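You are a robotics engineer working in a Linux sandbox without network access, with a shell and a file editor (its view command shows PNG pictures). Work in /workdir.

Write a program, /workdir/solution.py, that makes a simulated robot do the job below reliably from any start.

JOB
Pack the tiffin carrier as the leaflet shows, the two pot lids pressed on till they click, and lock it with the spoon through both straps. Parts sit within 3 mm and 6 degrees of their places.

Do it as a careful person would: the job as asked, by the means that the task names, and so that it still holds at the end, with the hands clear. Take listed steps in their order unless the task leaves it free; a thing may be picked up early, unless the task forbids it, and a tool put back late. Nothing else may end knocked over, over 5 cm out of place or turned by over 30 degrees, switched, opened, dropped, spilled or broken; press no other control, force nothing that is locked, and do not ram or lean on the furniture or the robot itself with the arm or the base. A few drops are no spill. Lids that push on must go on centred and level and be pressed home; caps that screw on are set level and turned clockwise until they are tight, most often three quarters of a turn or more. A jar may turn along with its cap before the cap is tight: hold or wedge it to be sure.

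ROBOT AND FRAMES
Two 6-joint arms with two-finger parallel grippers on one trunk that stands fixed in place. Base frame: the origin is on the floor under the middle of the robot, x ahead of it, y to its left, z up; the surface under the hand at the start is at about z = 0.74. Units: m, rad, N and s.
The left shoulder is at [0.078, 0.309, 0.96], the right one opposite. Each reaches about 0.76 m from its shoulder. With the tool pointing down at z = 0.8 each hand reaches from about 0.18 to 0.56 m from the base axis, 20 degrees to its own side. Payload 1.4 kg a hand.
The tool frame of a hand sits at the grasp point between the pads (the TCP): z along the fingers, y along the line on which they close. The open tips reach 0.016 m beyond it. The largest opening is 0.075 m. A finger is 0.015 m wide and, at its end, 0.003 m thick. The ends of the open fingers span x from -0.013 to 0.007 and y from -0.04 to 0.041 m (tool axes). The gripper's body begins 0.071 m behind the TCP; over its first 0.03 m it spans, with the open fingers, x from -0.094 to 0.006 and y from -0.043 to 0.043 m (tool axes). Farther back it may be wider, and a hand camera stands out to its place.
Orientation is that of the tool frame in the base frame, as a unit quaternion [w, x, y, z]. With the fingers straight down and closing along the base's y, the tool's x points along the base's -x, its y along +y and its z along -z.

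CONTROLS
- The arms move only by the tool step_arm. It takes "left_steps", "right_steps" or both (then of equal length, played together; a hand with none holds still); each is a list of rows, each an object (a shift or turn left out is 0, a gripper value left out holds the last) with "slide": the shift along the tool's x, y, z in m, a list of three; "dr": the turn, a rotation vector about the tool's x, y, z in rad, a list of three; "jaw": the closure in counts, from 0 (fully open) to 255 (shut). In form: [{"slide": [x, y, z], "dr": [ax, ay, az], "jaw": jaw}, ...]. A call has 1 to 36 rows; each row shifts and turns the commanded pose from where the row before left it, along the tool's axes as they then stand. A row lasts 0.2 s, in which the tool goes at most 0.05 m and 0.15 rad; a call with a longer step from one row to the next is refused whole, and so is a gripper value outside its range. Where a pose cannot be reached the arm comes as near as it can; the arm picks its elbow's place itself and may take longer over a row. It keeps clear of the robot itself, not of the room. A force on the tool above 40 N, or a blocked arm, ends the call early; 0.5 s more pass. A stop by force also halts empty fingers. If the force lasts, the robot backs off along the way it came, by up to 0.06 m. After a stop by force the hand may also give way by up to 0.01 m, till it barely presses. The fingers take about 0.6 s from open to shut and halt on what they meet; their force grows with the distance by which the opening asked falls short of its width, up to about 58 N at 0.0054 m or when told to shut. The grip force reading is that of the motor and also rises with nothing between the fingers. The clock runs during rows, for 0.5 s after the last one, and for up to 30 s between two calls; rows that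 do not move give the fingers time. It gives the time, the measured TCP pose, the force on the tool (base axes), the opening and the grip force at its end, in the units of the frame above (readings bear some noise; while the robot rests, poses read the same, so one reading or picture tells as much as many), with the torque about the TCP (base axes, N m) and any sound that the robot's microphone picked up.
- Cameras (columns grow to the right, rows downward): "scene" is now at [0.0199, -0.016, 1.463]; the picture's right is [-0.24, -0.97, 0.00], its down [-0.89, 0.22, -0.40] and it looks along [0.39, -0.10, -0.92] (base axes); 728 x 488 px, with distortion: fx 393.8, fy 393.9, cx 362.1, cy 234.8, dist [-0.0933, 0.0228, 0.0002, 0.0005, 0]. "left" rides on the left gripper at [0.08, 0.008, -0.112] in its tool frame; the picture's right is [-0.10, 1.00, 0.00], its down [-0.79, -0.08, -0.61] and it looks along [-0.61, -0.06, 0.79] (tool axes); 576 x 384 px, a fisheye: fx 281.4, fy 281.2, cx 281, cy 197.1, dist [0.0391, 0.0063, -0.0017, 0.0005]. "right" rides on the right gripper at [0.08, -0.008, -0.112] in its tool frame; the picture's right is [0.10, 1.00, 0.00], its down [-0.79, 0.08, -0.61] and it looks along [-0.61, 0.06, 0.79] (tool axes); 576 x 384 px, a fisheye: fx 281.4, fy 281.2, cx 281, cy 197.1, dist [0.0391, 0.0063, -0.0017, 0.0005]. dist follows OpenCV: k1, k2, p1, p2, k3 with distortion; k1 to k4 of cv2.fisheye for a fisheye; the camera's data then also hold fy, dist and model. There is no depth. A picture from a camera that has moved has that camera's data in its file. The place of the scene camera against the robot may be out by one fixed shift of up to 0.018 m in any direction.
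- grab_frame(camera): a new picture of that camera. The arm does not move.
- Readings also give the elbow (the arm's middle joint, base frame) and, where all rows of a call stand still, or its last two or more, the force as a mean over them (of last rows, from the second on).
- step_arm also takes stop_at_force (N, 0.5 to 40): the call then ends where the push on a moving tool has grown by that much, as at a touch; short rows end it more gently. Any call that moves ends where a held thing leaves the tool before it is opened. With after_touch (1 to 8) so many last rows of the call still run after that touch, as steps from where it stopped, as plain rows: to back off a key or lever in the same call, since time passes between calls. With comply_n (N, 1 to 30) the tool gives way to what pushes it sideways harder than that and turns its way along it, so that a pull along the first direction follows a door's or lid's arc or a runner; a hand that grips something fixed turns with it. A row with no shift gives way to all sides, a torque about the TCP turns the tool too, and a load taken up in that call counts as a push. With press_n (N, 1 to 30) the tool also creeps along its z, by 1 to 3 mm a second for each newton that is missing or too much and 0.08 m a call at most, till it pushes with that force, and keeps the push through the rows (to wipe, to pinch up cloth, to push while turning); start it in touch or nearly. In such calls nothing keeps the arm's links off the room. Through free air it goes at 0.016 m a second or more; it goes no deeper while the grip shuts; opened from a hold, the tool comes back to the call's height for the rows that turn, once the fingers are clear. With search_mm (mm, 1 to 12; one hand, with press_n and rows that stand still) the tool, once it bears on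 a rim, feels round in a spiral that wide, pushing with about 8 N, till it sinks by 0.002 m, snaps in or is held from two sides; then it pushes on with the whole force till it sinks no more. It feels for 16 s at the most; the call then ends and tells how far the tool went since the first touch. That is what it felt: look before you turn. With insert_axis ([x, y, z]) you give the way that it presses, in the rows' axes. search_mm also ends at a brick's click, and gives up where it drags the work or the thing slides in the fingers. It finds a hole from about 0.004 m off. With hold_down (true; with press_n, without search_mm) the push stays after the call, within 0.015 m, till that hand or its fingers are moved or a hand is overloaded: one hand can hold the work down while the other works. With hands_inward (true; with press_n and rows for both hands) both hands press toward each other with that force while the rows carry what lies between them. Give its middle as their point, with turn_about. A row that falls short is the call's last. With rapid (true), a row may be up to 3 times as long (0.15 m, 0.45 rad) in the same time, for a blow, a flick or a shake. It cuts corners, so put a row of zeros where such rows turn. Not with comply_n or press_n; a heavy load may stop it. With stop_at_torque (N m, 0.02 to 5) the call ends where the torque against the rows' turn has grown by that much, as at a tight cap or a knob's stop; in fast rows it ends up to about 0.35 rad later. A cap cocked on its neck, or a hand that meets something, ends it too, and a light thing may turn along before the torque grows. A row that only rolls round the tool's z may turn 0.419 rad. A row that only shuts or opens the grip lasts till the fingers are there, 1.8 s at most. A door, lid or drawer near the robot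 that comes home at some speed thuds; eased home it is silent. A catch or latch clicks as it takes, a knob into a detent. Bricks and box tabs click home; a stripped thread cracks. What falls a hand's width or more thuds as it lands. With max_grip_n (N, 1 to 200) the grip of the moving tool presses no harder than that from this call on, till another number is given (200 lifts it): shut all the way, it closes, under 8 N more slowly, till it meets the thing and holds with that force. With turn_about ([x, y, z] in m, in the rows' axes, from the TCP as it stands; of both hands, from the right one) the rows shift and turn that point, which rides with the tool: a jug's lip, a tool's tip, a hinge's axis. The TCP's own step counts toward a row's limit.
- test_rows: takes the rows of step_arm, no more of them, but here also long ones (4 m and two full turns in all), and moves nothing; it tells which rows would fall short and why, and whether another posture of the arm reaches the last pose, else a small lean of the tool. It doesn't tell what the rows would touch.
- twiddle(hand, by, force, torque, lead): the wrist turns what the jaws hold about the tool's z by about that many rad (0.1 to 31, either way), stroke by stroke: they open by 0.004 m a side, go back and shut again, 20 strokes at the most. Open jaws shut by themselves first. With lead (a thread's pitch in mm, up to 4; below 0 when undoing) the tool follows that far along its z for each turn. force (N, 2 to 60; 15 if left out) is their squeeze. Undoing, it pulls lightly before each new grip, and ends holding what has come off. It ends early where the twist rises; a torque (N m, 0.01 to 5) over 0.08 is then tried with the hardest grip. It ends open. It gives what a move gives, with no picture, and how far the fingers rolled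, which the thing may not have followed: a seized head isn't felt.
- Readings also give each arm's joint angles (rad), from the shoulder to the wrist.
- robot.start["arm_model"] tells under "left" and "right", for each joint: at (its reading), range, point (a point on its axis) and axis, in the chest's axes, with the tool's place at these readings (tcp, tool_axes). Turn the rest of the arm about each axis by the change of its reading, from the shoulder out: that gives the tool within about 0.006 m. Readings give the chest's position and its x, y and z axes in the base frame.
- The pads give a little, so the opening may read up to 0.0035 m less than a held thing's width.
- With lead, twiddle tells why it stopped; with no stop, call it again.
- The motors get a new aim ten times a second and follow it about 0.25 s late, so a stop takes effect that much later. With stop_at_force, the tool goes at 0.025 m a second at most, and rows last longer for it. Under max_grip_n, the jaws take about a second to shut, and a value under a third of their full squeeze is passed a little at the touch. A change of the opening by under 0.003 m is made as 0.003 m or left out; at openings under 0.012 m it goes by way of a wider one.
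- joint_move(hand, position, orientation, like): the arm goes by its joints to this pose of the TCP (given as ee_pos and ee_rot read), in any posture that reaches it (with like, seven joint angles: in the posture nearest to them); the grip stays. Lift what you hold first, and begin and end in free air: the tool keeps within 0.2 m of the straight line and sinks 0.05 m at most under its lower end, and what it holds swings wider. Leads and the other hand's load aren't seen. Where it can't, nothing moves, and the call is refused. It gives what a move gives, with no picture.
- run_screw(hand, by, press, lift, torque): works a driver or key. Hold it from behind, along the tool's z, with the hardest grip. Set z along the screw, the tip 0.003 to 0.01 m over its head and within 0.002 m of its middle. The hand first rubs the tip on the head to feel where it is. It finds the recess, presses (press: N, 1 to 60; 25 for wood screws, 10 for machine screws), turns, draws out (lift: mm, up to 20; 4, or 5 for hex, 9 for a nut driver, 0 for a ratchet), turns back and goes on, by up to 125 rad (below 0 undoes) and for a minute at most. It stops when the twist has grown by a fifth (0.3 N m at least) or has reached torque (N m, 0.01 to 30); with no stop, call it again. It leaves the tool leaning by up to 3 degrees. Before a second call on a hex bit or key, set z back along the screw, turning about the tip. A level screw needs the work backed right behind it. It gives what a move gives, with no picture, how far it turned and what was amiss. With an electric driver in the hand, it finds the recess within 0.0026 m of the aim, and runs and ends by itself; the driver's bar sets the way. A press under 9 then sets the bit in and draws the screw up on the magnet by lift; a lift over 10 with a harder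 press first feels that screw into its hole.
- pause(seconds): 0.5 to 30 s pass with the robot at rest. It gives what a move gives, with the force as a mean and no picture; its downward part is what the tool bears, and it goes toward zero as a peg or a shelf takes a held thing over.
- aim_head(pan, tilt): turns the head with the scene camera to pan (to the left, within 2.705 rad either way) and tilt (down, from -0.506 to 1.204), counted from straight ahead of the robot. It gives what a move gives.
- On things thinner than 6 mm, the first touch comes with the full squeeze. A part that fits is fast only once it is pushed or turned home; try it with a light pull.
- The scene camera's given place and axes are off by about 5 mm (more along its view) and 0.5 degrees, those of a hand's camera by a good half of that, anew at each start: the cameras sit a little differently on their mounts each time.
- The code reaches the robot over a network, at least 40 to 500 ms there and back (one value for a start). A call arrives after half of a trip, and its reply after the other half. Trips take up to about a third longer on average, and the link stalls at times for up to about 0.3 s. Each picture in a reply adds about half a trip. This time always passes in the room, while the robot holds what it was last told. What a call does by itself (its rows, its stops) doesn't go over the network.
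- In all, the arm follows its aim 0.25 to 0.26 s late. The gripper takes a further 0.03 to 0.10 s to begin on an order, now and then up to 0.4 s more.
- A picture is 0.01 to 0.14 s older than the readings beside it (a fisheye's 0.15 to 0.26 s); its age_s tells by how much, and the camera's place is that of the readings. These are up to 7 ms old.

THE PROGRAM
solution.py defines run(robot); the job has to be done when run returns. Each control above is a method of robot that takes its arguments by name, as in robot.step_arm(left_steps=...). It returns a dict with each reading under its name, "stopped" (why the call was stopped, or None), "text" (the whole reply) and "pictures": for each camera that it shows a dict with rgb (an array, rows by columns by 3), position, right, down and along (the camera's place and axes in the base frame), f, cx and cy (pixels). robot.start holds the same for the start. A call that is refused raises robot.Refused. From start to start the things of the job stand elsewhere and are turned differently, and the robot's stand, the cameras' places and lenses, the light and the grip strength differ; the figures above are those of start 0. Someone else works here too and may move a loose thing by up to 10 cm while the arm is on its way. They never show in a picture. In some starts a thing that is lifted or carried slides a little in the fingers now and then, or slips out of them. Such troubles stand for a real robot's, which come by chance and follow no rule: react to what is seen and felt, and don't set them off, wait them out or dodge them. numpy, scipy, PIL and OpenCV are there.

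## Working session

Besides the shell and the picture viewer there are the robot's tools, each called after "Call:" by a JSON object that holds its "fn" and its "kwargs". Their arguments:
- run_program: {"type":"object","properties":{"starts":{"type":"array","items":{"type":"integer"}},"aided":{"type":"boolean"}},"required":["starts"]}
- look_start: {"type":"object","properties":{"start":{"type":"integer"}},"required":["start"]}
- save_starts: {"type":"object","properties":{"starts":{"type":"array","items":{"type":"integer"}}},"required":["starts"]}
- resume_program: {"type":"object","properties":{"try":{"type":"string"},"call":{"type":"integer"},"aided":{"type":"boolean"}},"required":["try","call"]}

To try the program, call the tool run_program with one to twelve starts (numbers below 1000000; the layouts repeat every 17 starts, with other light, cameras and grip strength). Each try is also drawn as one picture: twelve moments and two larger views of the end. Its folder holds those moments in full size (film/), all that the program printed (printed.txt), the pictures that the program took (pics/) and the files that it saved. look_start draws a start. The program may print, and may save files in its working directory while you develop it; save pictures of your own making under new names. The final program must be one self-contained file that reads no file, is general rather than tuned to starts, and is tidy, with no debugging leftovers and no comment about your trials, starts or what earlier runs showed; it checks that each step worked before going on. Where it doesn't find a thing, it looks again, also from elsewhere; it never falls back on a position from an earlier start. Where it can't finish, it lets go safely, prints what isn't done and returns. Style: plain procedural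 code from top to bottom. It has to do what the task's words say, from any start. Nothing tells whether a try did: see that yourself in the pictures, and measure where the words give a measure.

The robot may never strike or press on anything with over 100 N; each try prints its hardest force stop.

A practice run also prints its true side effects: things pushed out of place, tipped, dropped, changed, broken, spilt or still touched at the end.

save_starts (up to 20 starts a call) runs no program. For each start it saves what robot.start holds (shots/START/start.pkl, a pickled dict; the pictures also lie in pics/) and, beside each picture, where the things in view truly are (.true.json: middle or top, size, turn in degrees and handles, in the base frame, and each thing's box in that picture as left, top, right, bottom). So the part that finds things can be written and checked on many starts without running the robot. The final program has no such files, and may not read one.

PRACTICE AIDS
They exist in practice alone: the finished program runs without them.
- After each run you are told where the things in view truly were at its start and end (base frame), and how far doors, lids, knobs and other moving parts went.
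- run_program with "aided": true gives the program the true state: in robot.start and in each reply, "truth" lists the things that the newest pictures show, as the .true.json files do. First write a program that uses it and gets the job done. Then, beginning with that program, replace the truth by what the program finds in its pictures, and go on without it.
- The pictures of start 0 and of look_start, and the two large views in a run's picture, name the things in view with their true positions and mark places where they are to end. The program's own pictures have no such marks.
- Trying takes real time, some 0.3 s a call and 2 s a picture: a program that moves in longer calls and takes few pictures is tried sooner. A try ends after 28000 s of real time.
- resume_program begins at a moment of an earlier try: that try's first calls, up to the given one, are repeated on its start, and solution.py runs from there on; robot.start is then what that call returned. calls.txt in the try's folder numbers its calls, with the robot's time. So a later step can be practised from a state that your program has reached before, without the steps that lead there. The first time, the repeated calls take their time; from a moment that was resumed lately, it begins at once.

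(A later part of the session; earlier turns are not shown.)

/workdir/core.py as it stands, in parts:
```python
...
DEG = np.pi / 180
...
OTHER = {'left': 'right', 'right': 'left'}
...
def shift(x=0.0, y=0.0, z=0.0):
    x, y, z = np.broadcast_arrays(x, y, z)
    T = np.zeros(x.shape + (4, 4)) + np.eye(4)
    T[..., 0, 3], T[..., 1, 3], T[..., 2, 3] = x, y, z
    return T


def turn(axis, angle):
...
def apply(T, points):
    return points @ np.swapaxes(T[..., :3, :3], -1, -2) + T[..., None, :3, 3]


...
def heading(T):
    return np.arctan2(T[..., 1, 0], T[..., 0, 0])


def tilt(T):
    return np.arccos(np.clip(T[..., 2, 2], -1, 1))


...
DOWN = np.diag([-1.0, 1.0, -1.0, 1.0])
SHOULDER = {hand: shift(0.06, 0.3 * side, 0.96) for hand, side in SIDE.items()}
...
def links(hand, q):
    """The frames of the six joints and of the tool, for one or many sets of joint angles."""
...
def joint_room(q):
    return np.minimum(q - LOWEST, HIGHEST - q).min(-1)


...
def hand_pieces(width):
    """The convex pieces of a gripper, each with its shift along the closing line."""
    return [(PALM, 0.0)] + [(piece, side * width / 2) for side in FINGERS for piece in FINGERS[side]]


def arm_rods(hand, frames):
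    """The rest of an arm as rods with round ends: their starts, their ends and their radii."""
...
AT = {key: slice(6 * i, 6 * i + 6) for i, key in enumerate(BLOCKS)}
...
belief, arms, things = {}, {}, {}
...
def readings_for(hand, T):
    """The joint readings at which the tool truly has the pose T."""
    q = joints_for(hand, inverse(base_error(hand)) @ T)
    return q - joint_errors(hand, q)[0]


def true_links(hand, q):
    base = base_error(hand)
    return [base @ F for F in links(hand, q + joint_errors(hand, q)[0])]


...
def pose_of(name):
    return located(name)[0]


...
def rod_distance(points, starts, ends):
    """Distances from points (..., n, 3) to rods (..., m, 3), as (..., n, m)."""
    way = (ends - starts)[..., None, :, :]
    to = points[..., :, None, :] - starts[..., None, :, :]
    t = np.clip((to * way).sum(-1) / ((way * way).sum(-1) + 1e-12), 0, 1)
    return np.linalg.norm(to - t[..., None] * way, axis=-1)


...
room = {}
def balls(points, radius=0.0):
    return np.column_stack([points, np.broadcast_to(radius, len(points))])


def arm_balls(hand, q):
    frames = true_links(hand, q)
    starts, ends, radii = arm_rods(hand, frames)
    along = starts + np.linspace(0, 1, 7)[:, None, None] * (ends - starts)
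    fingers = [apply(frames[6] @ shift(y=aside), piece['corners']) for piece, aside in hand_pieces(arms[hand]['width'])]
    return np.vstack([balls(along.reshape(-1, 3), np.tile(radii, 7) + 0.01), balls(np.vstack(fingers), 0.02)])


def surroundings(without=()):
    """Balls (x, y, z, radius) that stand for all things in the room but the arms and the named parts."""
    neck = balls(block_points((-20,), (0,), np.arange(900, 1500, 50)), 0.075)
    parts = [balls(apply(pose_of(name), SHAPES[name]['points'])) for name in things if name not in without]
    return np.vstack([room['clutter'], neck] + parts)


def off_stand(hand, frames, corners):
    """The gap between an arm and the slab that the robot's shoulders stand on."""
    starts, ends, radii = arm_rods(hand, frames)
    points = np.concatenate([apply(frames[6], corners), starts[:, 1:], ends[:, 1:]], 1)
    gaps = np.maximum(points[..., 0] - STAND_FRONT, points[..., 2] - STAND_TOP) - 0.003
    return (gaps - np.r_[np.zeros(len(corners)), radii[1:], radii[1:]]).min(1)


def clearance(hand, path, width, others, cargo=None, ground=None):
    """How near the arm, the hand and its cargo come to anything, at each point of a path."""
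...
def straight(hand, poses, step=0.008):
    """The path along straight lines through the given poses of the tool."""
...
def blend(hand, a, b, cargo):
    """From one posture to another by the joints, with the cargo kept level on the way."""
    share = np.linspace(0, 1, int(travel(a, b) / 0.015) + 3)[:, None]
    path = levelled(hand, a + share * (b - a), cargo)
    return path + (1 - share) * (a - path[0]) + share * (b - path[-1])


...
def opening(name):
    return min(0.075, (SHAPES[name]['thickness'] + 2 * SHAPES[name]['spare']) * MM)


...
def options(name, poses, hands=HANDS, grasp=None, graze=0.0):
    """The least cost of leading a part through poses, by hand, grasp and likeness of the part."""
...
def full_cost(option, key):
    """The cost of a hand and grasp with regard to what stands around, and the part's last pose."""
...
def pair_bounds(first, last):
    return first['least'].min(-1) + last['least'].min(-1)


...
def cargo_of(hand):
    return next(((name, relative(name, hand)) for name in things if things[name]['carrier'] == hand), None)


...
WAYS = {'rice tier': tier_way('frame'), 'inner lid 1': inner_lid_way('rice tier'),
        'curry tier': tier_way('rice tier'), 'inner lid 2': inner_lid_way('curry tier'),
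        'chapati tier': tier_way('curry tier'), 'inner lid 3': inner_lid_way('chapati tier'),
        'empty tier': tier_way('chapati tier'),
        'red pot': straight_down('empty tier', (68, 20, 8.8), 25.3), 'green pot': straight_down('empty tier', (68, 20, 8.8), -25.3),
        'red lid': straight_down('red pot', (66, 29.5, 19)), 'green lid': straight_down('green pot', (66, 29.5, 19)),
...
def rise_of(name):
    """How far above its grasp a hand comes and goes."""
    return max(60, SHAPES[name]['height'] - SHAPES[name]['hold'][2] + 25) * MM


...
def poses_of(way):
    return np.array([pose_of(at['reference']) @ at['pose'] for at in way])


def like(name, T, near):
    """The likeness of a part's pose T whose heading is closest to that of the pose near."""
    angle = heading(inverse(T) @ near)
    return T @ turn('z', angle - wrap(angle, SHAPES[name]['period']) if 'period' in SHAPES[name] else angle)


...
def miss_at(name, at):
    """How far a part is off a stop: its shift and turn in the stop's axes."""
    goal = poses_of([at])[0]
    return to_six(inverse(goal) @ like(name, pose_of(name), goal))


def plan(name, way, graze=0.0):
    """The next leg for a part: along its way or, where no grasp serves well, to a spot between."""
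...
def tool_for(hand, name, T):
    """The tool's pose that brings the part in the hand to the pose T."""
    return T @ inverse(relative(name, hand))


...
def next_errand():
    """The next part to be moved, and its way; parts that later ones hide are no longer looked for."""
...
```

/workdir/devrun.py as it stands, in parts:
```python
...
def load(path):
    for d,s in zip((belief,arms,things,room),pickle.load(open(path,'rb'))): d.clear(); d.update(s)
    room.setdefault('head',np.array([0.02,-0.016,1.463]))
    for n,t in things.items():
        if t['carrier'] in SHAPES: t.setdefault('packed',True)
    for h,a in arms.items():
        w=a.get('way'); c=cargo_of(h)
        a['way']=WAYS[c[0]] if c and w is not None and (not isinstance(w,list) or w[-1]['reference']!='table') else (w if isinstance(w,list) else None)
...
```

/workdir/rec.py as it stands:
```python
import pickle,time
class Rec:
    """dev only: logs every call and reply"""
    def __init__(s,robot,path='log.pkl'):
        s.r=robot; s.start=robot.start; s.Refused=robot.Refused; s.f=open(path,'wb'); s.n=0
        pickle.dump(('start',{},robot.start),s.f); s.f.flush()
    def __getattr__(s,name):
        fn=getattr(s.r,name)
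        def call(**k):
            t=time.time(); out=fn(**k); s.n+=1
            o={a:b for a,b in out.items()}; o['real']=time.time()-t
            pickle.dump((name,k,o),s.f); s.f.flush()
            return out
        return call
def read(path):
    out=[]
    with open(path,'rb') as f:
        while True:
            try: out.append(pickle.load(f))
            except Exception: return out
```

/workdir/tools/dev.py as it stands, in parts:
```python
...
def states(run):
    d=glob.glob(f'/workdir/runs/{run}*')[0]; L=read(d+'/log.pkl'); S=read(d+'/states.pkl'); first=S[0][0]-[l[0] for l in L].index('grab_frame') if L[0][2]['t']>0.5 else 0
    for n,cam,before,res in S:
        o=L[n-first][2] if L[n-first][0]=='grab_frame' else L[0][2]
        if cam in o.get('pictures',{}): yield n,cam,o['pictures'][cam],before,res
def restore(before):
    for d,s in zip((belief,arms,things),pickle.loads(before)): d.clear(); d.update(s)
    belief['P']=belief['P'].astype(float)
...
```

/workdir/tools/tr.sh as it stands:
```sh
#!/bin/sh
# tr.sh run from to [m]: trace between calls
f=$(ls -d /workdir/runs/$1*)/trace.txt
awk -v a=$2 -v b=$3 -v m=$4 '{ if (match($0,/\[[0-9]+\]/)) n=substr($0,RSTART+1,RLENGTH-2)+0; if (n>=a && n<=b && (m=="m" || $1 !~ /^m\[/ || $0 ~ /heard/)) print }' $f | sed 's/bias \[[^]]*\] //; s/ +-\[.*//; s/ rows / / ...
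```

```bash
cd /workdir/tools; cat > s16.py <<'E'
from dev import *
import devrun
run=sys.argv[1]; call=int(sys.argv[2]); hand=sys.argv[3]
d=glob.glob(f'/workdir/runs/{run}*')[0]
cks=sorted(int(f.split('_')[-1][:-4]) for f in glob.glob(d+'/ck_*.pkl')); ck=max(c for c in cks if c<=call)
devrun.load(f'{d}/ck_{ck}.pkl'); name,way=next_errand(); leg=plan(name,way)
print(name,leg['hand'],leg['cost'],leg['end'][:3,3],heading(leg['end'])/DEG)
for n,cam,pic,before,res in states(run):
    if n==call: restore(before); break
cargo=cargo_of(hand); q=arms[hand]['q']
goal=readings_for(hand,tool_for(hand,name,like(name,poses_of(leg['way'])[0],leg['end'])))
others=np.vstack([surroundings(cargo[:1]),arm_balls(OTHER[hand],arms[OTHER[hand]]['q'])])
print('q',q,'goal',goal,'room',joint_room(np.array([q,goal])))
print('tight',clearance(hand,np.array([q,goal]),arms[hand]['width'],others,cargo,room['ground'])*1e3)
p=blend(hand,q,goal,cargo); print(clearance(hand,p,arms[hand]['width'],others,cargo,room['ground'])*1e3); print(joint_room(p)); print(np.abs(np.diff(p,axis=0)).max(1))
print(pose_of(name), tilt(pose_of(name))/DEG)
E
python s16.py 027_start79 39 right; ./tr.sh 027_start82 318 336 m | cut -c1-120; python s16.py 027_start82 331 left
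```

```text
frame right 1.6261942641989315 [ 0.4 -0.1  0.7] -144.0
q [0.2 0.6 1.1 1.3 1.2 1.9] goal [ 0.7  0.2  1.6  1.3  2.  -1.5] room [0.2 0.2]
tight [14.9 28. ]
[ 14.9  11.    7.7   4.8   2.5   0.7  -4.6  -9.4 -13.4 -16.6 -19.  -20.6 -21.5 -21.7 -21.4 -20.6 -19.2 -17.4 -15.1 -12.4  -9.3  -5.7  -1.7   2.8   7.7  13.3  19.4  26.1  27.2  27.8  28.1  28.3  28.3
  28.3  28.1  28. ]
[ 0.2  0.1  0.1 -0.  -0.1 -0.3 -0.4 -0.5 -0.5 -0.5 -0.5 -0.5 -0.6 -0.6 -0.6 -0.6 -0.6 -0.6 -0.6 -0.6 -0.6 -0.6 -0.6 -0.6 -0.6 -0.6 -0.6 -0.6 -0.4 -0.3 -0.2 -0.1 -0.   0.1  0.1  0.2]
[0.1 0.1 0.1 0.2 0.3 0.1 0.1 0.1 0.1 0.1 0.1 0.1 0.1 0.1 0.1 0.1 0.1 0.1 0.1 0.1 0.1 0.1 0.1 0.1 0.1 0.1 0.1 0.4 0.2 0.2 0.1 0.1 0.1 0.1 0.1]
[[ 1.   0.1  0.   0.4]
 [-0.1  1.   0.  -0.1]
 [-0.  -0.   1.   0.8]
 [ 0.   0.   0.   1. ]] 0.4560870430859395
   m[318] t=682 w1127 c90 l 37 miss [6 -6 14 -12 4 12] w 33.3 F [-2.7 3.0 0.0]
   p[319] left 
   m[320] t=685 w1131 c91 l 8 miss [1 3 3 1 -0 4] w 33.3 F [0.5 -0.5 1.7]
   p[321] left 
   m[322] t=686 w1135 c91 l 3 miss [2 -4 -15 18 -0 2] w 33.3 F [-3.1 2.4 0.4]
   m[323] t=688 w1136 c91 l 3 miss [2 2 -8 3 5 -0] w 33.3 F [-0.1 -0.2 0.3]
   p[324] left 
   m[325] t=690 w1141 c91 l 8 miss [2 -3 11 -6 -0 -1] w 33.3 F [-1.2 -1.0 2.5]
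   p[326] left 
   m[327] t=692 w1145 c91 l 3 miss [1 -2 10 -6 -0 -1] w 16.1 F [-3.0 3.4 2.1]
   p[328] left inn3:0.94/0
   m[329] t=695 w1151 c91 l 6 miss [1 6 -4 12 2 -0] w 16.1 F [-0.7 -0.2 -1.8]
   m[330] t=698 w1156 c91 l 10 miss [0 2 -1 6 -1 -1] w 16.1 F [0.4 0.2 -0.6]
   p[331] left inn3:0.94/0
Mishap: no free way for the left hand.
   m[332] t=701 w1166 c92 l 8 miss [1 1 3 -3 -2 0] w 16.1 F [-0.3 0.0 -1.9]
   p[333] scene char:0.88/0 frae:0.88/0
   m[334] t=709 w1180 c93 l 28 miss [1 5 -11 11 -7 -2] w 16.1 F [-2.8 3.3 0.1]
   p[335] left inn3:0.94/0
  aligned[335] inner lid 3 @table 480,60: [1.9 -0.4 0.5 -0.3 0.1 -0.0]
 == checkpoint inner_lid_3_hover at call 335
   m[336] t=712 w1187 c93 l 11 miss [3 -3 -1 6 8 -0] w 16.1 F [0.6 0.2 2.2]
inner lid 3 left 1.925173377941686 [0.4 0.1 0.7] 29.999999999999996
q [ 0.7  1.   1.   0.9  1.9 -1.9] goal [0.4 0.9 1.2 1.2 1.2 0.9] room [0.2 0.4]
tight [10.9 17.4]
[ 10.9  12.   12.2   9.    5.9   3.    0.3  -2.2  -4.6  -6.7  -8.3  -9.4 -10.  -10.1  -9.7  -8.8  -7.3  -5.4  -2.9  -3.1  -2.4  -0.2   2.5   6.7  12.1  17.4]
[ 0.2  0.3  0.3  0.2  0.2  0.1 -0.  -0.2 -0.4 -0.4 -0.4 -0.4 -0.4 -0.4 -0.4 -0.4 -0.4 -0.4 -0.4 -0.1 -0.   0.1  0.2  0.2  0.3  0.4]
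[0.1 0.1 0.1 0.1 0.1 0.1 0.2 0.2 0.1 0.1 0.1 0.1 0.1 0.1 0.1 0.1 0.1 0.1 0.2 0.2 0.1 0.1 0.1 0.1 0.1]
[[-0.9  0.5  0.   0.5]
 [-0.5 -0.9 -0.   0. ]
 [-0.  -0.   1.   0.8]
 [ 0.   0.   0.   1. ]] 1.292593490601497
```

```bash
cd /workdir/tools; cat > s17.py <<'E'
from dev import *
import devrun
np.set_printoptions(precision=3,suppress=True,linewidth=170)
d=glob.glob(f'/workdir/runs/{sys.argv[1]}*')[0]
cks=sorted(int(f.split('_')[-1][:-4]) for f in glob.glob(d+'/ck_*.pkl')); ck=max(c for c in cks if c<=int(sys.argv[2]))
devrun.load(f'{d}/ck_{ck}.pkl'); name='spoon'; print(pose_of(name)[:3,3],heading(pose_of(name))/DEG,'frame',pose_of('frame')[:2,3],heading(pose_of('frame'))/DEG,room['wall'])
for graze in (0,0.004,0.008):
    picks = options(name, shift(z=np.array([rise_of(name), 0])) @ pose_of(name), graze=graze)
    puts = options(name, poses_of(WAYS[name]), ('right',), graze=graze)
    print(graze,'picks ok',np.isfinite(picks['least']).sum(),'puts ok',np.isfinite(puts['least']).sum(),'both',np.isfinite(pair_bounds(picks,puts)).sum())
    pk=[(g,full_cost(picks,(1,g))[0]) for g in range(len(picks['tools'])) if np.isfinite(picks['least'][1,g]).any()]
    pu=[(g,full_cost(puts,(1,g))[0]) for g in range(len(picks['tools'])) if np.isfinite(puts['least'][1,g]).any()]
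    print(' picks',[(g,round(c,1)) for g,c in pk]); print(' puts',[(g,round(c,1)) for g,c in pu])
for g in range(len(picks['tools'])):
    k=readings_for('right',picks['ways'][0]@picks['tools'][g])
    if g%13 in (10,11,12,9) and (g//13)%5==2: print(g,k[1],joint_room(k),clearance('right',k,opening(name),surroundings((name,))))
E
python s17.py 027_start81 644;  python s17.py 027_start70 1500
```

```text
[ 0.602 -0.466  0.752] -94.58747585241737 frame [ 0.371 -0.12 ] -137.18240049212017 -0.7299999999999999
0 picks ok 21 puts ok 38 both 4
 picks [(37, inf), (38, inf), (47, np.float64(7.7)), (48, np.float64(5.8)), (49, np.float64(5.3)), (50, inf), (51, inf), (59, np.float64(6.0)), (60, np.float64(4.9)), (61, np.float64(4.9)), (62, np.float64(5.2)), (63, inf), (64, inf), (104, inf), (105, np.float64(5.5)), (106, np.float64(7.0)), (117, inf), (118, np.float64(4.9)), (119, np.float64(5.1)), (120, np.float64(6.0)), (121, np.float64(8.5))]
 puts [(67, inf), (68, inf), (69, inf), (70, inf), (71, inf), (72, inf), (73, inf), (80, inf), (81, inf), (82, inf), (83, inf), (84, inf), (85, inf), (86, inf), (87, inf), (93, inf), (94, inf), (95, inf), (96, inf), (97, inf), (98, inf), (99, inf), (100, inf), (106, inf), (107, inf), (108, inf), (109, inf), (110, inf), (111, inf), (112, inf), (113, inf), (119, inf), (120, inf), (121, inf), (122, inf), (123, inf), (124, inf), (125, inf)]
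0.004 picks ok 21 puts ok 38 both 4
 picks [(37, inf), (38, inf), (47, np.float64(7.1)), (48, np.float64(5.0)), (49, np.float64(4.7)), (50, inf), (51, inf), (59, np.float64(5.5)), (60, np.float64(4.2)), (61, np.float64(4.1)), (62, np.float64(4.6)), (63, inf), (64, inf), (104, inf), (105, np.float64(4.6)), (106, np.float64(6.1)), (117, inf), (118, np.float64(3.9)), (119, np.float64(4.1)), (120, np.float64(5.0)), (121, np.float64(7.7))]
 puts [(67, inf), (68, inf), (69, inf), (70, inf), (71, inf), (72, inf), (73, inf), (80, inf), (81, inf), (82, inf), (83, inf), (84, inf), (85, inf), (86, inf), (87, inf), (93, inf), (94, inf), (95, inf), (96, inf), (97, inf), (98, inf), (99, inf), (100, inf), (106, inf), (107, inf), (108, inf), (109, inf), (110, inf), (111, inf), (112, inf), (113, inf), (119, inf), (120, inf), (121, inf), (122, inf), (123, inf), (124, inf), (125, inf)]
0.008 picks ok 21 puts ok 38 both 4
 picks [(37, inf), (38, inf), (47, np.float64(6.9)), (48, np.float64(4.7)), (49, np.float64(4.7)), (50, inf), (51, inf), (59, np.float64(5.5)), (60, np.float64(4.1)), (61, np.float64(3.9)), (62, np.float64(4.6)), (63, inf), (64, inf), (104, inf), (105, np.float64(4.1)), (106, np.float64(5.8)), (117, inf), (118, np.float64(3.3)), (119, np.float64(3.6)), (120, np.float64(4.6)), (121, np.float64(7.4))]
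 puts [(67, inf), (68, inf), (69, inf), (70, inf), (71, inf), (72, inf), (73, inf), (80, inf), (81, inf), (82, inf), (83, inf), (84, inf), (85, inf), (86, inf), (87, inf), (93, inf), (94, inf), (95, inf), (96, inf), (97, inf), (98, inf), (99, inf), (100, inf), (106, inf), (107, inf), (108, inf), (109, inf), (110, inf), (111, inf), (112, inf), (113, inf), (119, inf), (120, inf), (121, inf), (122, inf), (123, inf), (124, inf), (125, inf)]
35 [-0.297  1.293  0.672  0.894  2.244  1.28 ] [-0.076  0.082] [0.029 0.005]
36 [-0.267  1.275  0.747  0.825  2.35   1.294] [0.05  0.156] [0.019 0.005]
37 [-0.248  1.272  0.784  0.785  2.422  1.302] [0.109 0.193] [0.009 0.005]
38 [-0.234  1.273  0.806  0.757  2.476  1.307] [0.146 0.216] [ 0.    -0.001]
100 [-0.561  1.52   0.229  1.657  0.952 -2.169] [-0.361 -0.361] [0.039 0.028]
101 [-0.586  1.54   0.229  1.73   0.877 -2.242] [-0.361 -0.361] [0.047 0.016]
102 [-0.601  1.556  0.229  1.784  0.83  -2.296] [-0.361 -0.361] [0.053 0.007]
103 [-0.612  1.568  0.229  1.827  0.797 -2.34 ] [-0.386 -0.361] [ 0.049 -0.   ]
[ 0.588 -0.386  0.752] -90.09827106880721 frame [ 0.276 -0.001] -125.57188244534993 -0.6699999999999998
0 picks ok 25 puts ok 31 both 4
 picks [(37, inf), (38, inf), (46, np.float64(7.5)), (47, np.float64(5.4)), (48, np.float64(5.2)), (49, np.float64(5.8)), (50, inf), (51, inf), (58, np.float64(5.3)), (59, np.float64(4.1)), (60, np.float64(4.2)), (61, np.float64(5.0)), (62, np.float64(6.1)), (63, inf), (64, inf), (104, inf), (105, inf), (106, inf), (107, inf), (117, inf), (118, inf), (119, inf), (120, inf), (121, inf), (122, np.float64(8.2))]
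 puts [(68, inf), (69, inf), (70, inf), (71, inf), (72, inf), (73, inf), (81, inf), (82, inf), (83, inf), (84, inf), (85, inf), (86, inf), (94, inf), (95, inf), (96, inf), (97, inf), (98, inf), (99, inf), (107, inf), (108, inf), (109, inf), (110, inf), (111, inf), (112, inf), (120, inf), (121, inf), (122, inf), (123, inf), (124, inf), (125, inf), (126, inf)]
0.004 picks ok 25 puts ok 31 both 4
 picks [(37, inf), (38, inf), (46, np.float64(7.1)), (47, np.float64(4.8)), (48, np.float64(4.4)), (49, np.float64(4.8)), (50, inf), (51, inf), (58, np.float64(5.1)), (59, np.float64(3.7)), (60, np.float64(3.5)), (61, np.float64(4.1)), (62, np.float64(4.9)), (63, inf), (64, inf), (104, np.float64(4.9)), (105, np.float64(4.5)), (106, np.float64(5.1)), (107, np.float64(6.7)), (117, np.float64(5.0)), (118, np.float64(4.0)), (119, np.float64(4.0)), (120, np.float64(4.3)), (121, np.float64(5.2)), (122, np.float64(7.2))]
 puts [(68, inf), (69, inf), (70, inf), (71, inf), (72, inf), (73, inf), (81, inf), (82, inf), (83, inf), (84, inf), (85, inf), (86, inf), (94, inf), (95, inf), (96, inf), (97, inf), (98, inf), (99, inf), (107, inf), (108, inf), (109, inf), (110, inf), (111, inf), (112, inf), (120, inf), (121, inf), (122, inf), (123, inf), (124, inf), (125, inf), (126, inf)]
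0.008 picks ok 25 puts ok 31 both 4
 picks [(37, inf), (38, inf), (46, np.float64(7.1)), (47, np.float64(4.7)), (48, np.float64(4.0)), (49, np.float64(4.7)), (50, inf), (51, inf), (58, np.float64(5.1)), (59, np.float64(3.7)), (60, np.float64(3.4)), (61, np.float64(3.7)), (62, np.float64(4.6)), (63, inf), (64, inf), (104, np.float64(4.0)), (105, np.float64(3.7)), (106, np.float64(4.3)), (107, np.float64(6.0)), (117, np.float64(4.0)), (118, np.float64(3.3)), (119, np.float64(3.2)), (120, np.float64(3.5)), (121, np.float64(4.5)), (122, np.float64(6.8))]
 puts [(68, inf), (69, inf), (70, inf), (71, inf), (72, inf), (73, inf), (81, inf), (82, inf), (83, inf), (84, inf), (85, inf), (86, inf), (94, inf), (95, inf), (96, inf), (97, inf), (98, inf), (99, inf), (107, inf), (108, inf), (109, inf), (110, inf), (111, inf), (112, inf), (120, inf), (121, inf), (122, inf), (123, inf), (124, inf), (125, inf), (126, inf)]
35 [-0.152  1.286  0.707  1.043  2.284  1.388] [-0.016  0.117] [0.044 0.006]
36 [-0.121  1.287  0.741  1.012  2.391  1.414] [0.051 0.151] [0.047 0.004]
37 [-0.102  1.296  0.753  0.998  2.463  1.432] [0.081 0.163] [0.049 0.003]
38 [-0.087  1.306  0.757  0.992  2.516  1.446] [0.096 0.166] [ 0.049 -0.   ]
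100 [-0.429  1.528  0.236  1.718  0.959 -2.091] [-0.354 -0.354] [0.024 0.011]
101 [-0.455  1.548  0.236  1.788  0.879 -2.165] [-0.354 -0.354] [0.031 0.017]
102 [-0.471  1.564  0.236  1.84   0.829 -2.221] [-0.404 -0.354] [0.037 0.007]
103 [-0.483  1.576  0.236  1.883  0.794 -2.266] [-0.446 -0.354] [0.041 0.   ]
```

```bash
cd /workdir/tools; cat >> s17.py <<'E'
print('--- puts')
for g in (70,83,96,97,98,99,109):
    way=puts['ways'][0]; k=readings_for('right',way@puts['tools'][g]); w=opening(name)
    print(g,'room',joint_room(k).min().round(2),'all',(clearance('right',k,w,surroundings((name,)))*1e3).round(0),'nothing',(clearance('right',k,w,np.zeros((0,4))+0)*1e3).round(0).min(),'clutter',(clearance('right',k,w,room['clutter'])*1e3).round(0).min(),
      {n:int(clearance('right',k,w,balls(apply(pose_of(n),SHAPES[n]['points']))).min()*1e3) for n in ('handle','frame','top lid','empty tier')},'own',clearance('right',k[-1:],w,balls(apply(way[-1],SHAPES[name]['points']))), np.abs(np.diff(straight('right',way@puts['tools'][g],0.015),axis=0)).max())
print({n:(miss_at(n,WAYS[n][-1])*devrun.U).round(1) for n in ('handle','top lid','empty tier')})
E
python s17.py 027_start81 644 | sed -n '/--- puts/,$p';  python s17.py 027_start70 1500 | sed -n '/--- puts/,$p'; ./tr.sh 027_start81 600 650 | cut -c1-130
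```

```text
--- puts
70 room 0.22 all [-11.   5.   5.  14.  23.  24.  29.  35.  22.  21.  14.  11.   5.] nothing -11.0 clutter -11.0 {'handle': -11, 'frame': -11, 'top lid': -11, 'empty tier': -11} own [0.006] 0.04958495310492933
83 room 0.24 all [-13.   4.   4.  13.  18.  20.  25.  31.  22.  20.  14.  14.   5.] nothing -13.0 clutter -13.0 {'handle': -12, 'frame': -12, 'top lid': -12, 'empty tier': -12} own [0.007] 0.05121811630337275
96 room 0.26 all [-14.   3.   3.  12.  13.  16.  21.  28.  22.  20.  14.  13.   5.] nothing -14.0 clutter -14.0 {'handle': -14, 'frame': -14, 'top lid': -14, 'empty tier': -14} own [0.007] 0.05599699858114812
97 room 0.28 all [-16.  -1.  -2.   7.  10.  11.  15.  21.  30.  34.  26.  17.   6.] nothing -16.0 clutter -16.0 {'handle': -16, 'frame': -16, 'top lid': -16, 'empty tier': -16} own [0.007] 0.05377462763140212
98 room 0.28 all [-20.  -5.  -7.   2.   6.   6.   8.  13.  21.  28.  29.  19.   7.] nothing -20.0 clutter -20.0 {'handle': -20, 'frame': -20, 'top lid': -20, 'empty tier': -20} own [0.007] 0.07812311189926437
99 room 0.23 all [-22. -10. -12.  -4.   2.  -1.  -1.   2.   9.  16.  24.  21.   8.] nothing -22.0 clutter -22.0 {'handle': -21, 'frame': -21, 'top lid': -21, 'empty tier': -21} own [0.007] 0.12480193968427711
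109 room 0.27 all [-15.   2.   1.   6.   8.  11.  17.  24.  22.  21.  14.  11.   5.] nothing -15.0 clutter -15.0 {'handle': -15, 'frame': -15, 'top lid': -15, 'empty tier': -15} own [0.007] 0.053852646908618046
{'handle': array([-0.8,  1.1, -0.3, -0.5, -0.8,  0. ]), 'top lid': array([-0.7,  0.8,  0.5, -0.7, -0.2,  0. ]), 'empty tier': array([-0.8,  1.7,  0.5,  0.4, -0.4, -0.8])}
--- puts
70 room 0.24 all [-18. -10. -12.  -7.   0.   8.  19.  31.  24.  21.  16.  11.   7.] nothing -18.0 clutter -18.0 {'handle': -18, 'frame': -18, 'top lid': -18, 'empty tier': -18} own [0.006] 0.05625056016986516
83 room 0.24 all [-20. -11. -13.  -7.  -0.   7.  19.  31.  24.  21.  15.  13.   7.] nothing -20.0 clutter -20.0 {'handle': -19, 'frame': -19, 'top lid': -19, 'empty tier': -19} own [0.007] 0.056577576072311044
96 room 0.24 all [-21. -12. -14.  -8.  -1.   7.  18.  30.  24.  21.  16.  13.   7.] nothing -21.0 clutter -21.0 {'handle': -20, 'frame': -20, 'top lid': -20, 'empty tier': -20} own [0.007] 0.05666217267849567
97 room 0.3 all [-29. -21. -23. -18. -11.  -3.   9.  22.  36.  35.  27.  18.   8.] nothing -29.0 clutter -29.0 {'handle': -29, 'frame': -29, 'top lid': -29, 'empty tier': -29} own [0.007] 0.058088389870870144
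98 room 0.34 all [-39. -32. -34. -29. -23. -15.  -3.  10.  25.  36.  31.  22.  10.] nothing -39.0 clutter -39.0 {'handle': -38, 'frame': -38, 'top lid': -38, 'empty tier': -38} own [0.007] 0.06060064168615131
99 room 0.17 all [-49. -44. -47. -43. -37. -30. -19.  -6.  10.  22.  33.  23.  11.] nothing -49.0 clutter -49.0 {'handle': -49, 'frame': -49, 'top lid': -49, 'empty tier': -49} own [0.007] 0.06446056654268739
109 room 0.24 all [-21. -12. -14.  -8.  -1.   7.  18.  30.  24.  21.  15.  13.   6.] nothing -21.0 clutter -21.0 {'handle': -21, 'frame': -21, 'top lid': -21, 'empty tier': -21} own [0.007] 0.05650328324126621
{'handle': array([-3.6,  0.4, -0.7, -0.4, -0.5, -0.8]), 'top lid': array([ 0.8, -0.3, -0.3, -0.2, -0.5,  0. ]), 'empty tier': array([-0.4, -0.2,  0.4,  0.7, -0.2, -2.5])}
   p[602] right topd:0.91/0 empr:0.81/2 frae:0.61/2
  aligned[602] top lid @empty 0,55: [-1.0 0.3 -0.1 -0.4 -0.5 0.0]
 == checkpoint top_lid_hover at call 602
   p[604] right empr:0.64/1 topd:0.95/0 frae:0.61/1
  step[604] top lid @empty 0,44: [-0.8 0.7 0.7 -0.5 -0.1 0.0]
   p[607] right empr:0.64/2 topd:0.90/0 frae!:0.44/3
  left[607] top lid @empty 0,44: [-0.5 0.9 1.2 -0.7 -0.7 0.0]
   p[609] right topd:0.89/1 empr:0.64/1 frae:0.67/2
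  left[609] top lid @empty 0,44: [-0.6 0.8 1.0 -0.7 -0.8 0.0]
 == checkpoint errand at call 609
   p[610] scene empr:0.89/1 topd:0.78/4 frae:0.83/3
===== handle right 0.2 lean 16 [-2.5  0.  47.7] frame [ 370.5 -120.5]
   p[612] right 
   p[614] right 
   p[616] right 
   p[618] right hane:0.81/1
   p[621] right hane:0.77/0
  in hand [-0.5  0.1  2.8  0.4 -0.2  0. ] 0.0148
   p[623] right topd:0.93/1 hane:0.70/1
   p[625] right hane:0.66/0 topd:0.97/1 frae!:0.55/2
  aligned[625] handle @frame 0,247: [0.0 1.1 -1.0 0.0 -0.9 -0.0]
   p[627] right topd:0.97/1 hane:0.54/0
  step[627] handle @frame 0,232: [1.1 -0.1 -0.4 -0.3 -1.2 -0.0]
   p[629] right topd:1.00/1 hane:0.49/0
  aligned[629] handle @frame 0,232: [0.1 0.1 -0.6 -0.1 -0.3 -0.2]
   p[631] right topd:1.00/0 hane:0.50/0
  step[631] handle @frame 0,220: [0.8 0.0 -0.0 -0.7 -2.5 -0.4]
   p[633] right topd:1.00/0 hane:0.56/0
  aligned[633] handle @frame 0,220: [-0.0 1.0 0.4 -0.6 -0.7 -0.2]
 == checkpoint handle_hover at call 633
   p[635] right topd:0.98/0 hane:0.52/0 frae!:0.41/7
  step[635] handle @frame 0,207: [-0.5 1.0 0.7 -0.6 -0.2 -0.2]
   p[638] right topd:1.00/1 hane:0.75/1 frae!:0.44/1
  left[638] handle @frame 0,207: [-1.0 1.0 0.1 -0.4 -1.1 -0.3]
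   p[640] right hane:0.78/0 topd:0.98/0
  left[640] handle @frame 0,207: [-1.0 1.0 -0.0 -0.4 -1.2 -0.3]
 == checkpoint errand at call 640
   p[641] scene topd:0.76/3 hane:0.80/0 frae:0.82/3
Mishap: no hand can take the spoon to its place.
 == checkpoint errand at call 643
   p[644] scene topd:0.86/0 hane:0.81/0 frae:0.86/2
Mishap: no hand can take the spoon to its place.
 == checkpoint errand at call 644
   p[645] scene topd:0.84/0 hane:0.80/0 frae:0.89/1
Mishap: no hand can take the spoon to its place.
 == checkpoint errand at call 645
   p[646] scene hane:0.81/0 topd:0.86/0 frae:0.88/1
Mishap: no hand can take the spoon to its place.
 == checkpoint errand at call 646
   p[647] scene hane:0.80/0 topd:0.84/0 frae:0.88/0
Mishap: no hand can take the spoon to its place.
 == checkpoint errand at call 647
   p[648] scene hane:0.81/0 topd:0.82/0 frae:0.88/0
Mishap: no hand can take the spoon to its place.
 == checkpoint errand at call 648
   p[649] scene hane:0.81/0 topd:0.84/0 frae:0.88/0
Mishap: no hand can take the spoon to its place.
 == checkpoint errand at call 649
   p[650] scene hane:0.81/0 topd:0.83/0 frae:0.88/0
Mishap: no hand can take the spoon to its place.
 == checkpoint errand at call 650
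```

```bash
cd /workdir/tools; cat > s18.py <<'E'
from dev import *
import devrun
np.set_printoptions(precision=1,suppress=True,linewidth=200)
devrun.load(sorted(glob.glob('/workdir/runs/027_start81/ck_641.pkl')+glob.glob('/workdir/runs/027_start81/ck_640.pkl'))[0])
name='spoon'; hand='right'
puts = options(name, poses_of(WAYS[name]), ('right',))
for g in (83,96):
    k=readings_for(hand,puts['ways'][0]@puts['tools'][g]); frames=true_links(hand,k); starts,ends,radii=arm_rods(hand,frames)
    corners=np.vstack([piece['corners']+(0,aside,0) for piece,aside in hand_pieces(opening(name))]); body=apply(frames[6],corners)
    print('stand',off_stand(hand,frames,corners)*1e3,off_stand(hand,links(hand,k),corners)*1e3)
    foot = starts[:, :1] - (0, 0, 0.07); outer = np.concatenate([body, ends[:, -1:]], 1)
    own = rod_distance(outer, np.concatenate([foot, starts[:, :1]], 1), np.concatenate([starts[:, :1], ends[:, :1]], 1))
    print('own body',own[:,:-1].min(1).T*1e3,'cam',own[:,-1].T*1e3); print(k[0],ends[0,-1],tilt(puts['tools'][g]@DOWN)/DEG)
for n in list(things):
    if things[n]['carrier']=='table' and n not in('frame','spoon'): del things[n]
room['clutter']=np.zeros((0,4)); belief['x'][:6*10]=0
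print('reach/skew table of best spoon put cost (rolls all)')
for ang in (10,30,50):
  print('angle',ang)
  for reach in (0.34,0.35,0.36,0.37,0.38,0.39,0.40,0.41,0.42):
    row=[]
    for sk in (150,156,162,168,174,180,186,192):
        xy=SHOULDER['right'][:2,3]+reach*np.array([np.cos(ang*DEG),np.sin(ang*DEG)])
        things['frame']['pose']=shift(*xy)@turn('z',(ang-sk)*DEG); belief['x'][AT['frame']]=0
        puts=options(name,poses_of(WAYS[name]),('right',)); best=np.inf
        for g in np.argsort(puts['least'][1,:,0])[:14]:
            if puts['least'][1,g,0]<best: best=min(best,full_cost(puts,(1,g))[0])
        row.append(best)
    print(reach,np.array(row))
E
python s18.py
```

```text
stand [ 78.9  78.9  74.4  74.4  74.5  75.2  77.6  77.7  86.   96.2 105.9 109.9 119.4] [ 84.4  84.1  79.6  79.5  79.3  79.2  81.5  81.5  81.4  88.9  99.6 106.8 109.7]
own body [[ 62.4  79.   78.5  87.8  99.1 111.5 128.4 145.6 164.8 178.4 193.  202.8 215.6]
 [ 62.4  79.   78.5  87.8  99.1 111.5 128.4 145.6 164.8 178.2 190.8 198.3 207.7]] cam [[132.4 128.9 125.1 124.1 123.9 124.9 128.4 134.  142.7 150.  158.7 165.1 173.8]
 [100.3  96.9  95.3  94.8  95.3  97.1 101.5 107.6 116.  122.6 130.1 135.2 141.9]]
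[ 0.1 -0.6  2.3  1.3  1.4 -0.6] [ 0.1 -0.4  1.1] 8.938448123563067
stand [ 80.5  80.5  76.   76.   76.1  76.1  76.2  76.2  86.3  96.6 104.  108.9 118.4] [ 85.3  85.3  80.8  80.7  80.7  80.6  80.5  80.4  80.3  88.7  99.4 106.6 108.3]
own body [[ 61.1  77.8  77.5  86.8  97.9 110.  127.2 144.5 163.9 177.5 192.2 202.  214.8]
 [ 61.1  77.8  77.5  86.8  97.9 110.  127.2 144.5 163.9 177.5 190.8 198.6 208.2]] cam [[130.3 126.5 122.6 121.5 121.2 122.1 125.5 131.2 139.9 147.3 156.2 162.6 171.4]
 [ 94.   91.2  89.5  89.3  90.2  92.5  97.4 104.  113.  119.9 127.7 133.  139.9]]
[ 0.2 -0.6  2.3  1.3  1.5 -0.5] [ 0.1 -0.4  1.1] 7.999999999999981
reach/skew table of best spoon put cost (rolls all)
angle 10
0.34 [1.1 1.1 1.4 inf inf inf inf inf]
0.35 [1.1 1.1 1.1 1.6 inf inf inf 1.6]
0.36 [1.1 1.  1.  1.2 2.2 inf inf 1.2]
0.37 [1.1 1.  1.  1.  1.6 inf inf 1.1]
0.38 [1.1 1.  1.  1.  1.3 inf inf 1. ]
0.39 [1.  1.  1.  1.  1.2 inf 1.7 1. ]
0.4 [1.  1.  1.  1.  1.2 1.7 1.2 1. ]
0.41 [1.  1.  1.  1.  1.1 1.2 1.2 1. ]
0.42 [1.  1.  1.  1.  1.1 1.2 1.2 1. ]
angle 30
0.34 [1.1 1.1 1.4 inf inf inf inf inf]
0.35 [1.1 1.1 1.1 1.6 inf inf inf 1.6]
0.36 [1.1 1.  1.  1.2 2.2 inf inf 1.2]
0.37 [1.1 1.  1.  1.  1.6 inf inf 1.1]
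0.38 [1.1 1.  1.  1.  1.3 inf inf 1. ]
0.39 [1.  1.  1.  1.  1.2 inf 1.7 1. ]
0.4 [1.  1.  1.  1.  1.2 1.7 1.2 1. ]
0.41 [1.  1.  1.  1.  1.1 1.2 1.2 1. ]
0.42 [1.  1.  1.  1.  1.1 1.2 1.2 1. ]
angle 50
0.34 [1.1 1.1 1.4 inf inf inf inf inf]
0.35 [1.1 1.1 1.1 1.6 inf inf inf 1.6]
0.36 [1.1 1.  1.  1.2 2.2 inf inf 1.2]
0.37 [1.1 1.  1.  1.  1.6 inf inf 1.1]
0.38 [1.1 1.  1.  1.  1.3 inf inf 1. ]
0.39 [1.  1.  1.  1.  1.2 inf 1.7 1. ]
0.4 [1.  1.  1.  1.  1.2 1.7 1.2 1. ]
0.41 [1.  1.  1.  1.  1.1 1.2 1.2 1. ]
0.42 [1.  1.  1.  1.  1.1 1.2 1.2 1. ]
```

```bash
cd /workdir/tools; cat >> s18.py <<'E'
print('other parts: best put cost by reach (rows) and skew (150..174)')
for n in ('rice tier','empty tier','inner lid 1','inner lid 3','red pot','green lid','top lid','handle'):
  print(n)
  keep=dict(things)
  order=list(WAYS)
  for reach in (0.35,0.37,0.39,0.41,0.43):
    row=[]
    for sk in (150,158,166,174):
        ang=30; xy=SHOULDER['right'][:2,3]+reach*np.array([np.cos(ang*DEG),np.sin(ang*DEG)])
        things['frame']['pose']=shift(*xy)@turn('z',(ang-sk)*DEG)
        for m in order[order.index(n):]: things.pop(m,None)
        puts=options(n,poses_of(WAYS[n]),('right',)); best=np.inf; L=puts['least'][1].min(-1)
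        for g in np.argsort(L)[:14]:
            if L[g]<best: best=min(best,full_cost(puts,(1,g))[0])
        row.append(best)
    print('  ',reach,np.array(row))
  things.update(keep)
E
python s18.py | sed -n '/other parts/,$p' | paste - - - - - - | cut -c1-200
```

```text
other parts: best put cost by reach (rows) and skew (150..174)	rice tier	   0.35 [0.5 0.2 0.1 0.1]	   0.37 [0.5 0.5 0.2 0.1]	   0.39 [0.5 0.5 0.5 0.2]	   0.41 [0.6 0.5 0.5 0.5]
   0.43 [0.8 0.5 0.5 0.5]	empty tier	   0.35 [0.1 0.1 0.1 0.1]	   0.37 [0.2 0.1 0.1 0.1]	   0.39 [0.2 0.2 0.2 0.1]	   0.41 [0.2 0.2 0.2 0.2]
   0.43 [0.4 0.3 0.2 0.2]	inner lid 1	   0.35 [0.8 0.7 0.5 0.5]	   0.37 [1.4 1.2 0.5 0.6]	   0.39 [1.4 1.3 0.6 0.7]	   0.41 [1.4 1.3 0.7 0.9]
   0.43 [1.5 1.4 1.  1.2]	inner lid 3	   0.35 [0.1 0.2 0.3 0.4]	   0.37 [0.2 0.2 0.3 0.5]	   0.39 [0.2 0.3 0.4 0.7]	   0.41 [0.3 0.4 0.5 0.7]
   0.43 [0.3 0.5 0.7 0.7]	red pot	   0.35 [1.4 0.9 0.8 0.8]	   0.37 [1.4 0.9 0.9 0.9]	   0.39 [1.4 0.9 1.  1. ]	   0.41 [1.4 1.  1.1 1.3]
   0.43 [1.4 1.2 1.6 1.8]	green lid	   0.35 [0.9 0.9 0.9 0.9]	   0.37 [1. 1. 1. 1.]	   0.39 [1.1 1.2 1.2 1.1]	   0.41 [1.3 1.5 1.6 1.5]
   0.43 [1.7 2.  2.3 2.9]	top lid	   0.35 [0.1 0.1 0.1 0.1]	   0.37 [0.1 0.1 0.1 0.1]	   0.39 [0.2 0.1 0.1 0.1]	   0.41 [0.3 0.3 0.3 0.2]
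   0.43 [0.4 0.3 0.3 0.3]	handle	   0.35 [0.2 0.1 0.1 0.1]	   0.37 [0.2 0.2 0.1 0.1]	   0.39 [0.2 0.2 0.2 0.2]	   0.41 [0.2 0.2 0.2 0.2]
   0.43 [0.4 0.3 0.3 0.2]					
```

```bash
cd /workdir/tools; ./tr.sh 027_start82 570 660 m | cut -c1-130 | head -75; python - <<'E'
from dev import *
L=read('/workdir/runs/027_start82/log.pkl')
for i,(n,k,o) in enumerate(L):
    if 'out of reach' in o.get('text',''): print(i,n,[l for l in o['text'].split('\n') if 'reach' in l][0][:400]); print(o['right_joint angles'],o['right_ee_pos'])
E
```

```text
   m[570] t=1157 w1662 c127 r 4 miss [-1 0 -1 4 0 2] w 38.5 F [-2.8 -1.3 0.2]
   p[571] right empr:1.00/0 frae:0.97/0 redt:0.43/0 gret:0.74/1
  step[571] green pot @empty 0,9: [0.5 0.7 -1.4 -0.7 -1.5 0.0]
   m[572] t=1159 w1665 c127 r 3 miss [-2 -0 -1 4 0 2] w 49.6 F [-2.4 -1.2 -0.6]
   m[573] t=1161 w1666 c127 r 8 miss [1 5 -11 2 0 0] w 49.6 F [1.0 -0.5 -0.5]
   p[574] right empr:0.98/0 frae:0.97/1 spon!:0.79/0 redt:0.69/0 gret:0.81/1
  left[574] green pot @empty 0,9: [0.5 0.5 -2.3 -1.4 -0.7 0.0]
   m[575] t=1164 w1669 c127 r 9 miss [-0 0 -7 2 0 0] w 49.6 F [-2.4 -1.0 -0.9]
   p[576] right empr:0.97/0 frae:0.97/1 redt:0.94/0 gret:0.90/5
  left[576] green pot @empty 0,9: [0.4 -0.1 -1.5 -1.3 -0.3 0.0]
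 == checkpoint errand at call 576
   p[577] scene empr:0.96/2 frae:0.86/0 redt:0.94/1 gret:0.86/0
===== red lid right 2.3 lean 8 [ 1.3  0.  18.9] red pot [ 390.6 -146.3]
   m[578] t=1183 w1702 c140 r 21 miss [1 -8 4 7 4 0] w 53.6 F [0.3 0.4 0.9]
   p[579] right frae:0.77/0 redd!:0.09/0
   p[580] right frae:0.78/0 redd!:0.17/0
Mishap: the red lid is not where it was.
   m[581] t=1187 w1706 c140 r 11 miss [-0 -1 1 3 0 -1] w 53.6 F [1.4 0.3 -0.6]
   m[583] t=1196 w1712 c141 r 37 miss [11 14 -2 -10 -0 14] w 74.5 F [0.3 0.3 0.4]
 == checkpoint errand at call 583
   p[584] scene empr:0.96/1 frae:0.88/0 redt:0.97/0 gret:0.82/0
===== red lid right 2.3 lean 8 [ 1.3  0.  18.9] red pot [ 390.7 -146.5]
   m[586] t=1217 w1735 c152 r 43 miss [-5 -7 6 3 0 -8] w 54.3 F [1.6 2.6 -0.9]
   p[587] right frae:0.74/0 redd!:0.17/4
   p[588] right frae:0.77/0 redd!:0.19/0
Mishap: the red lid is not where it was.
   m[589] t=1221 w1739 c152 r 11 miss [-1 -4 0 4 -1 -1] w 54.3 F [-0.5 1.1 -1.9]
   m[590] t=1229 w1745 c152 r 36 miss [13 17 -6 -11 5 14] w 75.0 F [0.1 -1.3 1.3]
 == checkpoint errand at call 590
   p[591] scene empr:0.97/0 frae:0.90/0 redt:0.96/0 gret:0.82/0
===== red lid right 2.3 lean 8 [ 1.3  0.  18.9] red pot [ 390.7 -146.5]
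Mishap: no free way for the right hand.
 == checkpoint errand at call 591
   p[592] scene empr:0.96/0 frae:0.88/0 redt:0.95/0 gret:0.84/0
===== red lid right 2.3 lean 8 [ 1.3  0.  18.9] red pot [ 390.7 -146.6]
   m[594] t=1268 w1805 c179 r 47 miss [-4 -5 5 2 0 -5] w 53.9 F [0.9 2.3 -0.9]
   p[595] right frae:0.70/0 redd!:0.16/1
   p[596] right frae:0.71/0 redd!:0.18/0
Mishap: the red lid is not where it was.
   m[597] t=1272 w1809 c179 r 11 miss [-4 -6 1 2 0 -3] w 53.9 F [-0.1 0.5 -1.2]
   m[598] t=1281 w1816 c180 r 36 miss [8 16 -5 -9 -4 7] w 74.8 F [0.6 -1.4 1.6]
 == checkpoint errand at call 598
   p[599] scene empr:0.96/0 frae:0.88/0 redt:1.00/0 gret:0.84/0
===== red lid right 2.3 lean 8 [ 1.3  0.  18.9] red pot [ 390.7 -146.6]
   m[601] t=1304 w1853 c194 r 40 miss [-9 -2 0 8 -2 -9] w 53.6 F [0.0 0.8 0.4]
   p[602] right frae:0.68/0 redd!:0.29/1
   p[603] right frae!:0.66/0 redd!:0.31/0
Mishap: the red lid is not where it was.
   m[604] t=1308 w1858 c194 r 11 miss [-4 1 -6 9 -0 -2] w 53.6 F [0.2 0.2 -1.8]
   m[606] t=1318 w1868 c194 r 43 miss [17 15 -8 -1 4 12] w 74.5 F [1.8 -1.5 1.5]
 == checkpoint errand at call 606
   p[607] scene empr:0.96/0 frae:0.88/0 redt:0.96/0 gret:0.84/0
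===== red lid right 2.2 lean 8 [ 1.3  0.  18.9] red pot [ 390.8 -146.6]
Mishap: the right hand was stopped: out of reach.
   m[610] t=1345 w1905 c209 r 12 miss [-2 1 6 -6 -0 -1] w 53.9 F [0.3 -0.2 -1.9]
   m[611] t=1353 w1911 c209 r 34 miss [-9 -4 3 -4 -1 -7] w 74.8 F [0.7 0.6 -1.6]
 == checkpoint errand at call 611
   p[612] scene empr:0.97/0 frae:0.92/0 redt:0.94/0 gret:0.86/0
===== red lid right 2.3 lean 8 [ 1.3  0.  18.9] red pot [ 390.8 -146.6]
Mishap: the right hand was stopped: out of reach.
   m[615] t=1378 w1951 c223 r 12 miss [-1 1 2 -1 1 1] w 53.6 F [-0.3 -0.8 -1.8]
   m[616] t=1386 w1959 c223 r 35 miss [-2 5 3 -12 -3 -2] w 74.5 F [1.4 -0.8 2.1]
 == checkpoint errand at call 616
   p[617] scene empr:0.97/0 frae:0.89/0 redt:0.94/0 gret:0.81/0
===== red lid right 2.3 lean 8 [ 1.3  0.  18.9] red pot [ 390.8 -146.6]
Mishap: the right hand was stopped: out of reach.
   m[620] t=1412 w1995 c237 r 12 miss [1 -5 4 0 2 1] w 54.3 F [0.7 -0.6 -1.7]
   m[621] t=1420 w2003 c237 r 34 miss [-0 -2 -2 8 -3 -0] w 75.0 F [-0.3 -0.3 -1.2]
 == checkpoint errand at call 621
   p[622] scene empr:0.96/0 frae:0.92/0 redt:1.00/0 gret:0.85/0
===== red lid right 2.2 lean 8 [ 1.3  0.  18.9] red pot [ 390.8 -146.6]
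   m[624] t=1441 w2032 c248 r 40 miss [7 -2 2 2 8 13] w 53.7 F [0.1 0.0 1.7]
   p[625] right redd!:0.00/0
   p[626] right redd!:0.11/1
Mishap: the red lid is not where it was.
608 step_arm right hand out of reach, approached as far as the arm can: row 34 (row 34: the arm would meet the robot's body; short by 0.004 m and 0.0 rad)
[0.846, 0.281, 0.0, 2.199, 0.702, 1.436, 1.173] [0.1888, -0.0606, 0.8246]
613 step_arm right hand out of reach, approached as far as the arm can: row 34 (row 34: the arm would meet the robot's body; short by 0.005 m and 0.0 rad)
[0.853, 0.267, 0.0, 2.189, 0.726, 1.436, 1.18] [0.1871, -0.0588, 0.8306]
618 step_arm right hand out of reach, approached as far as the arm can: row 34 (row 34: the arm would meet the robot's body; short by 0.004 m and 0.0 rad)
[0.857, 0.269, 0.0, 2.183, 0.735, 1.44, 1.182] [0.1867, -0.0587, 0.8313]
630 step_arm right hand out of reach, approached as far as the arm can: row 33 (row 33: the arm would meet the robot's body; short by 0.004 m and 0.0 rad)
[0.855, 0.239, 0.0, 2.145, 0.798, 1.44, 1.182] [0.1893, -0.0568, 0.8471]
```

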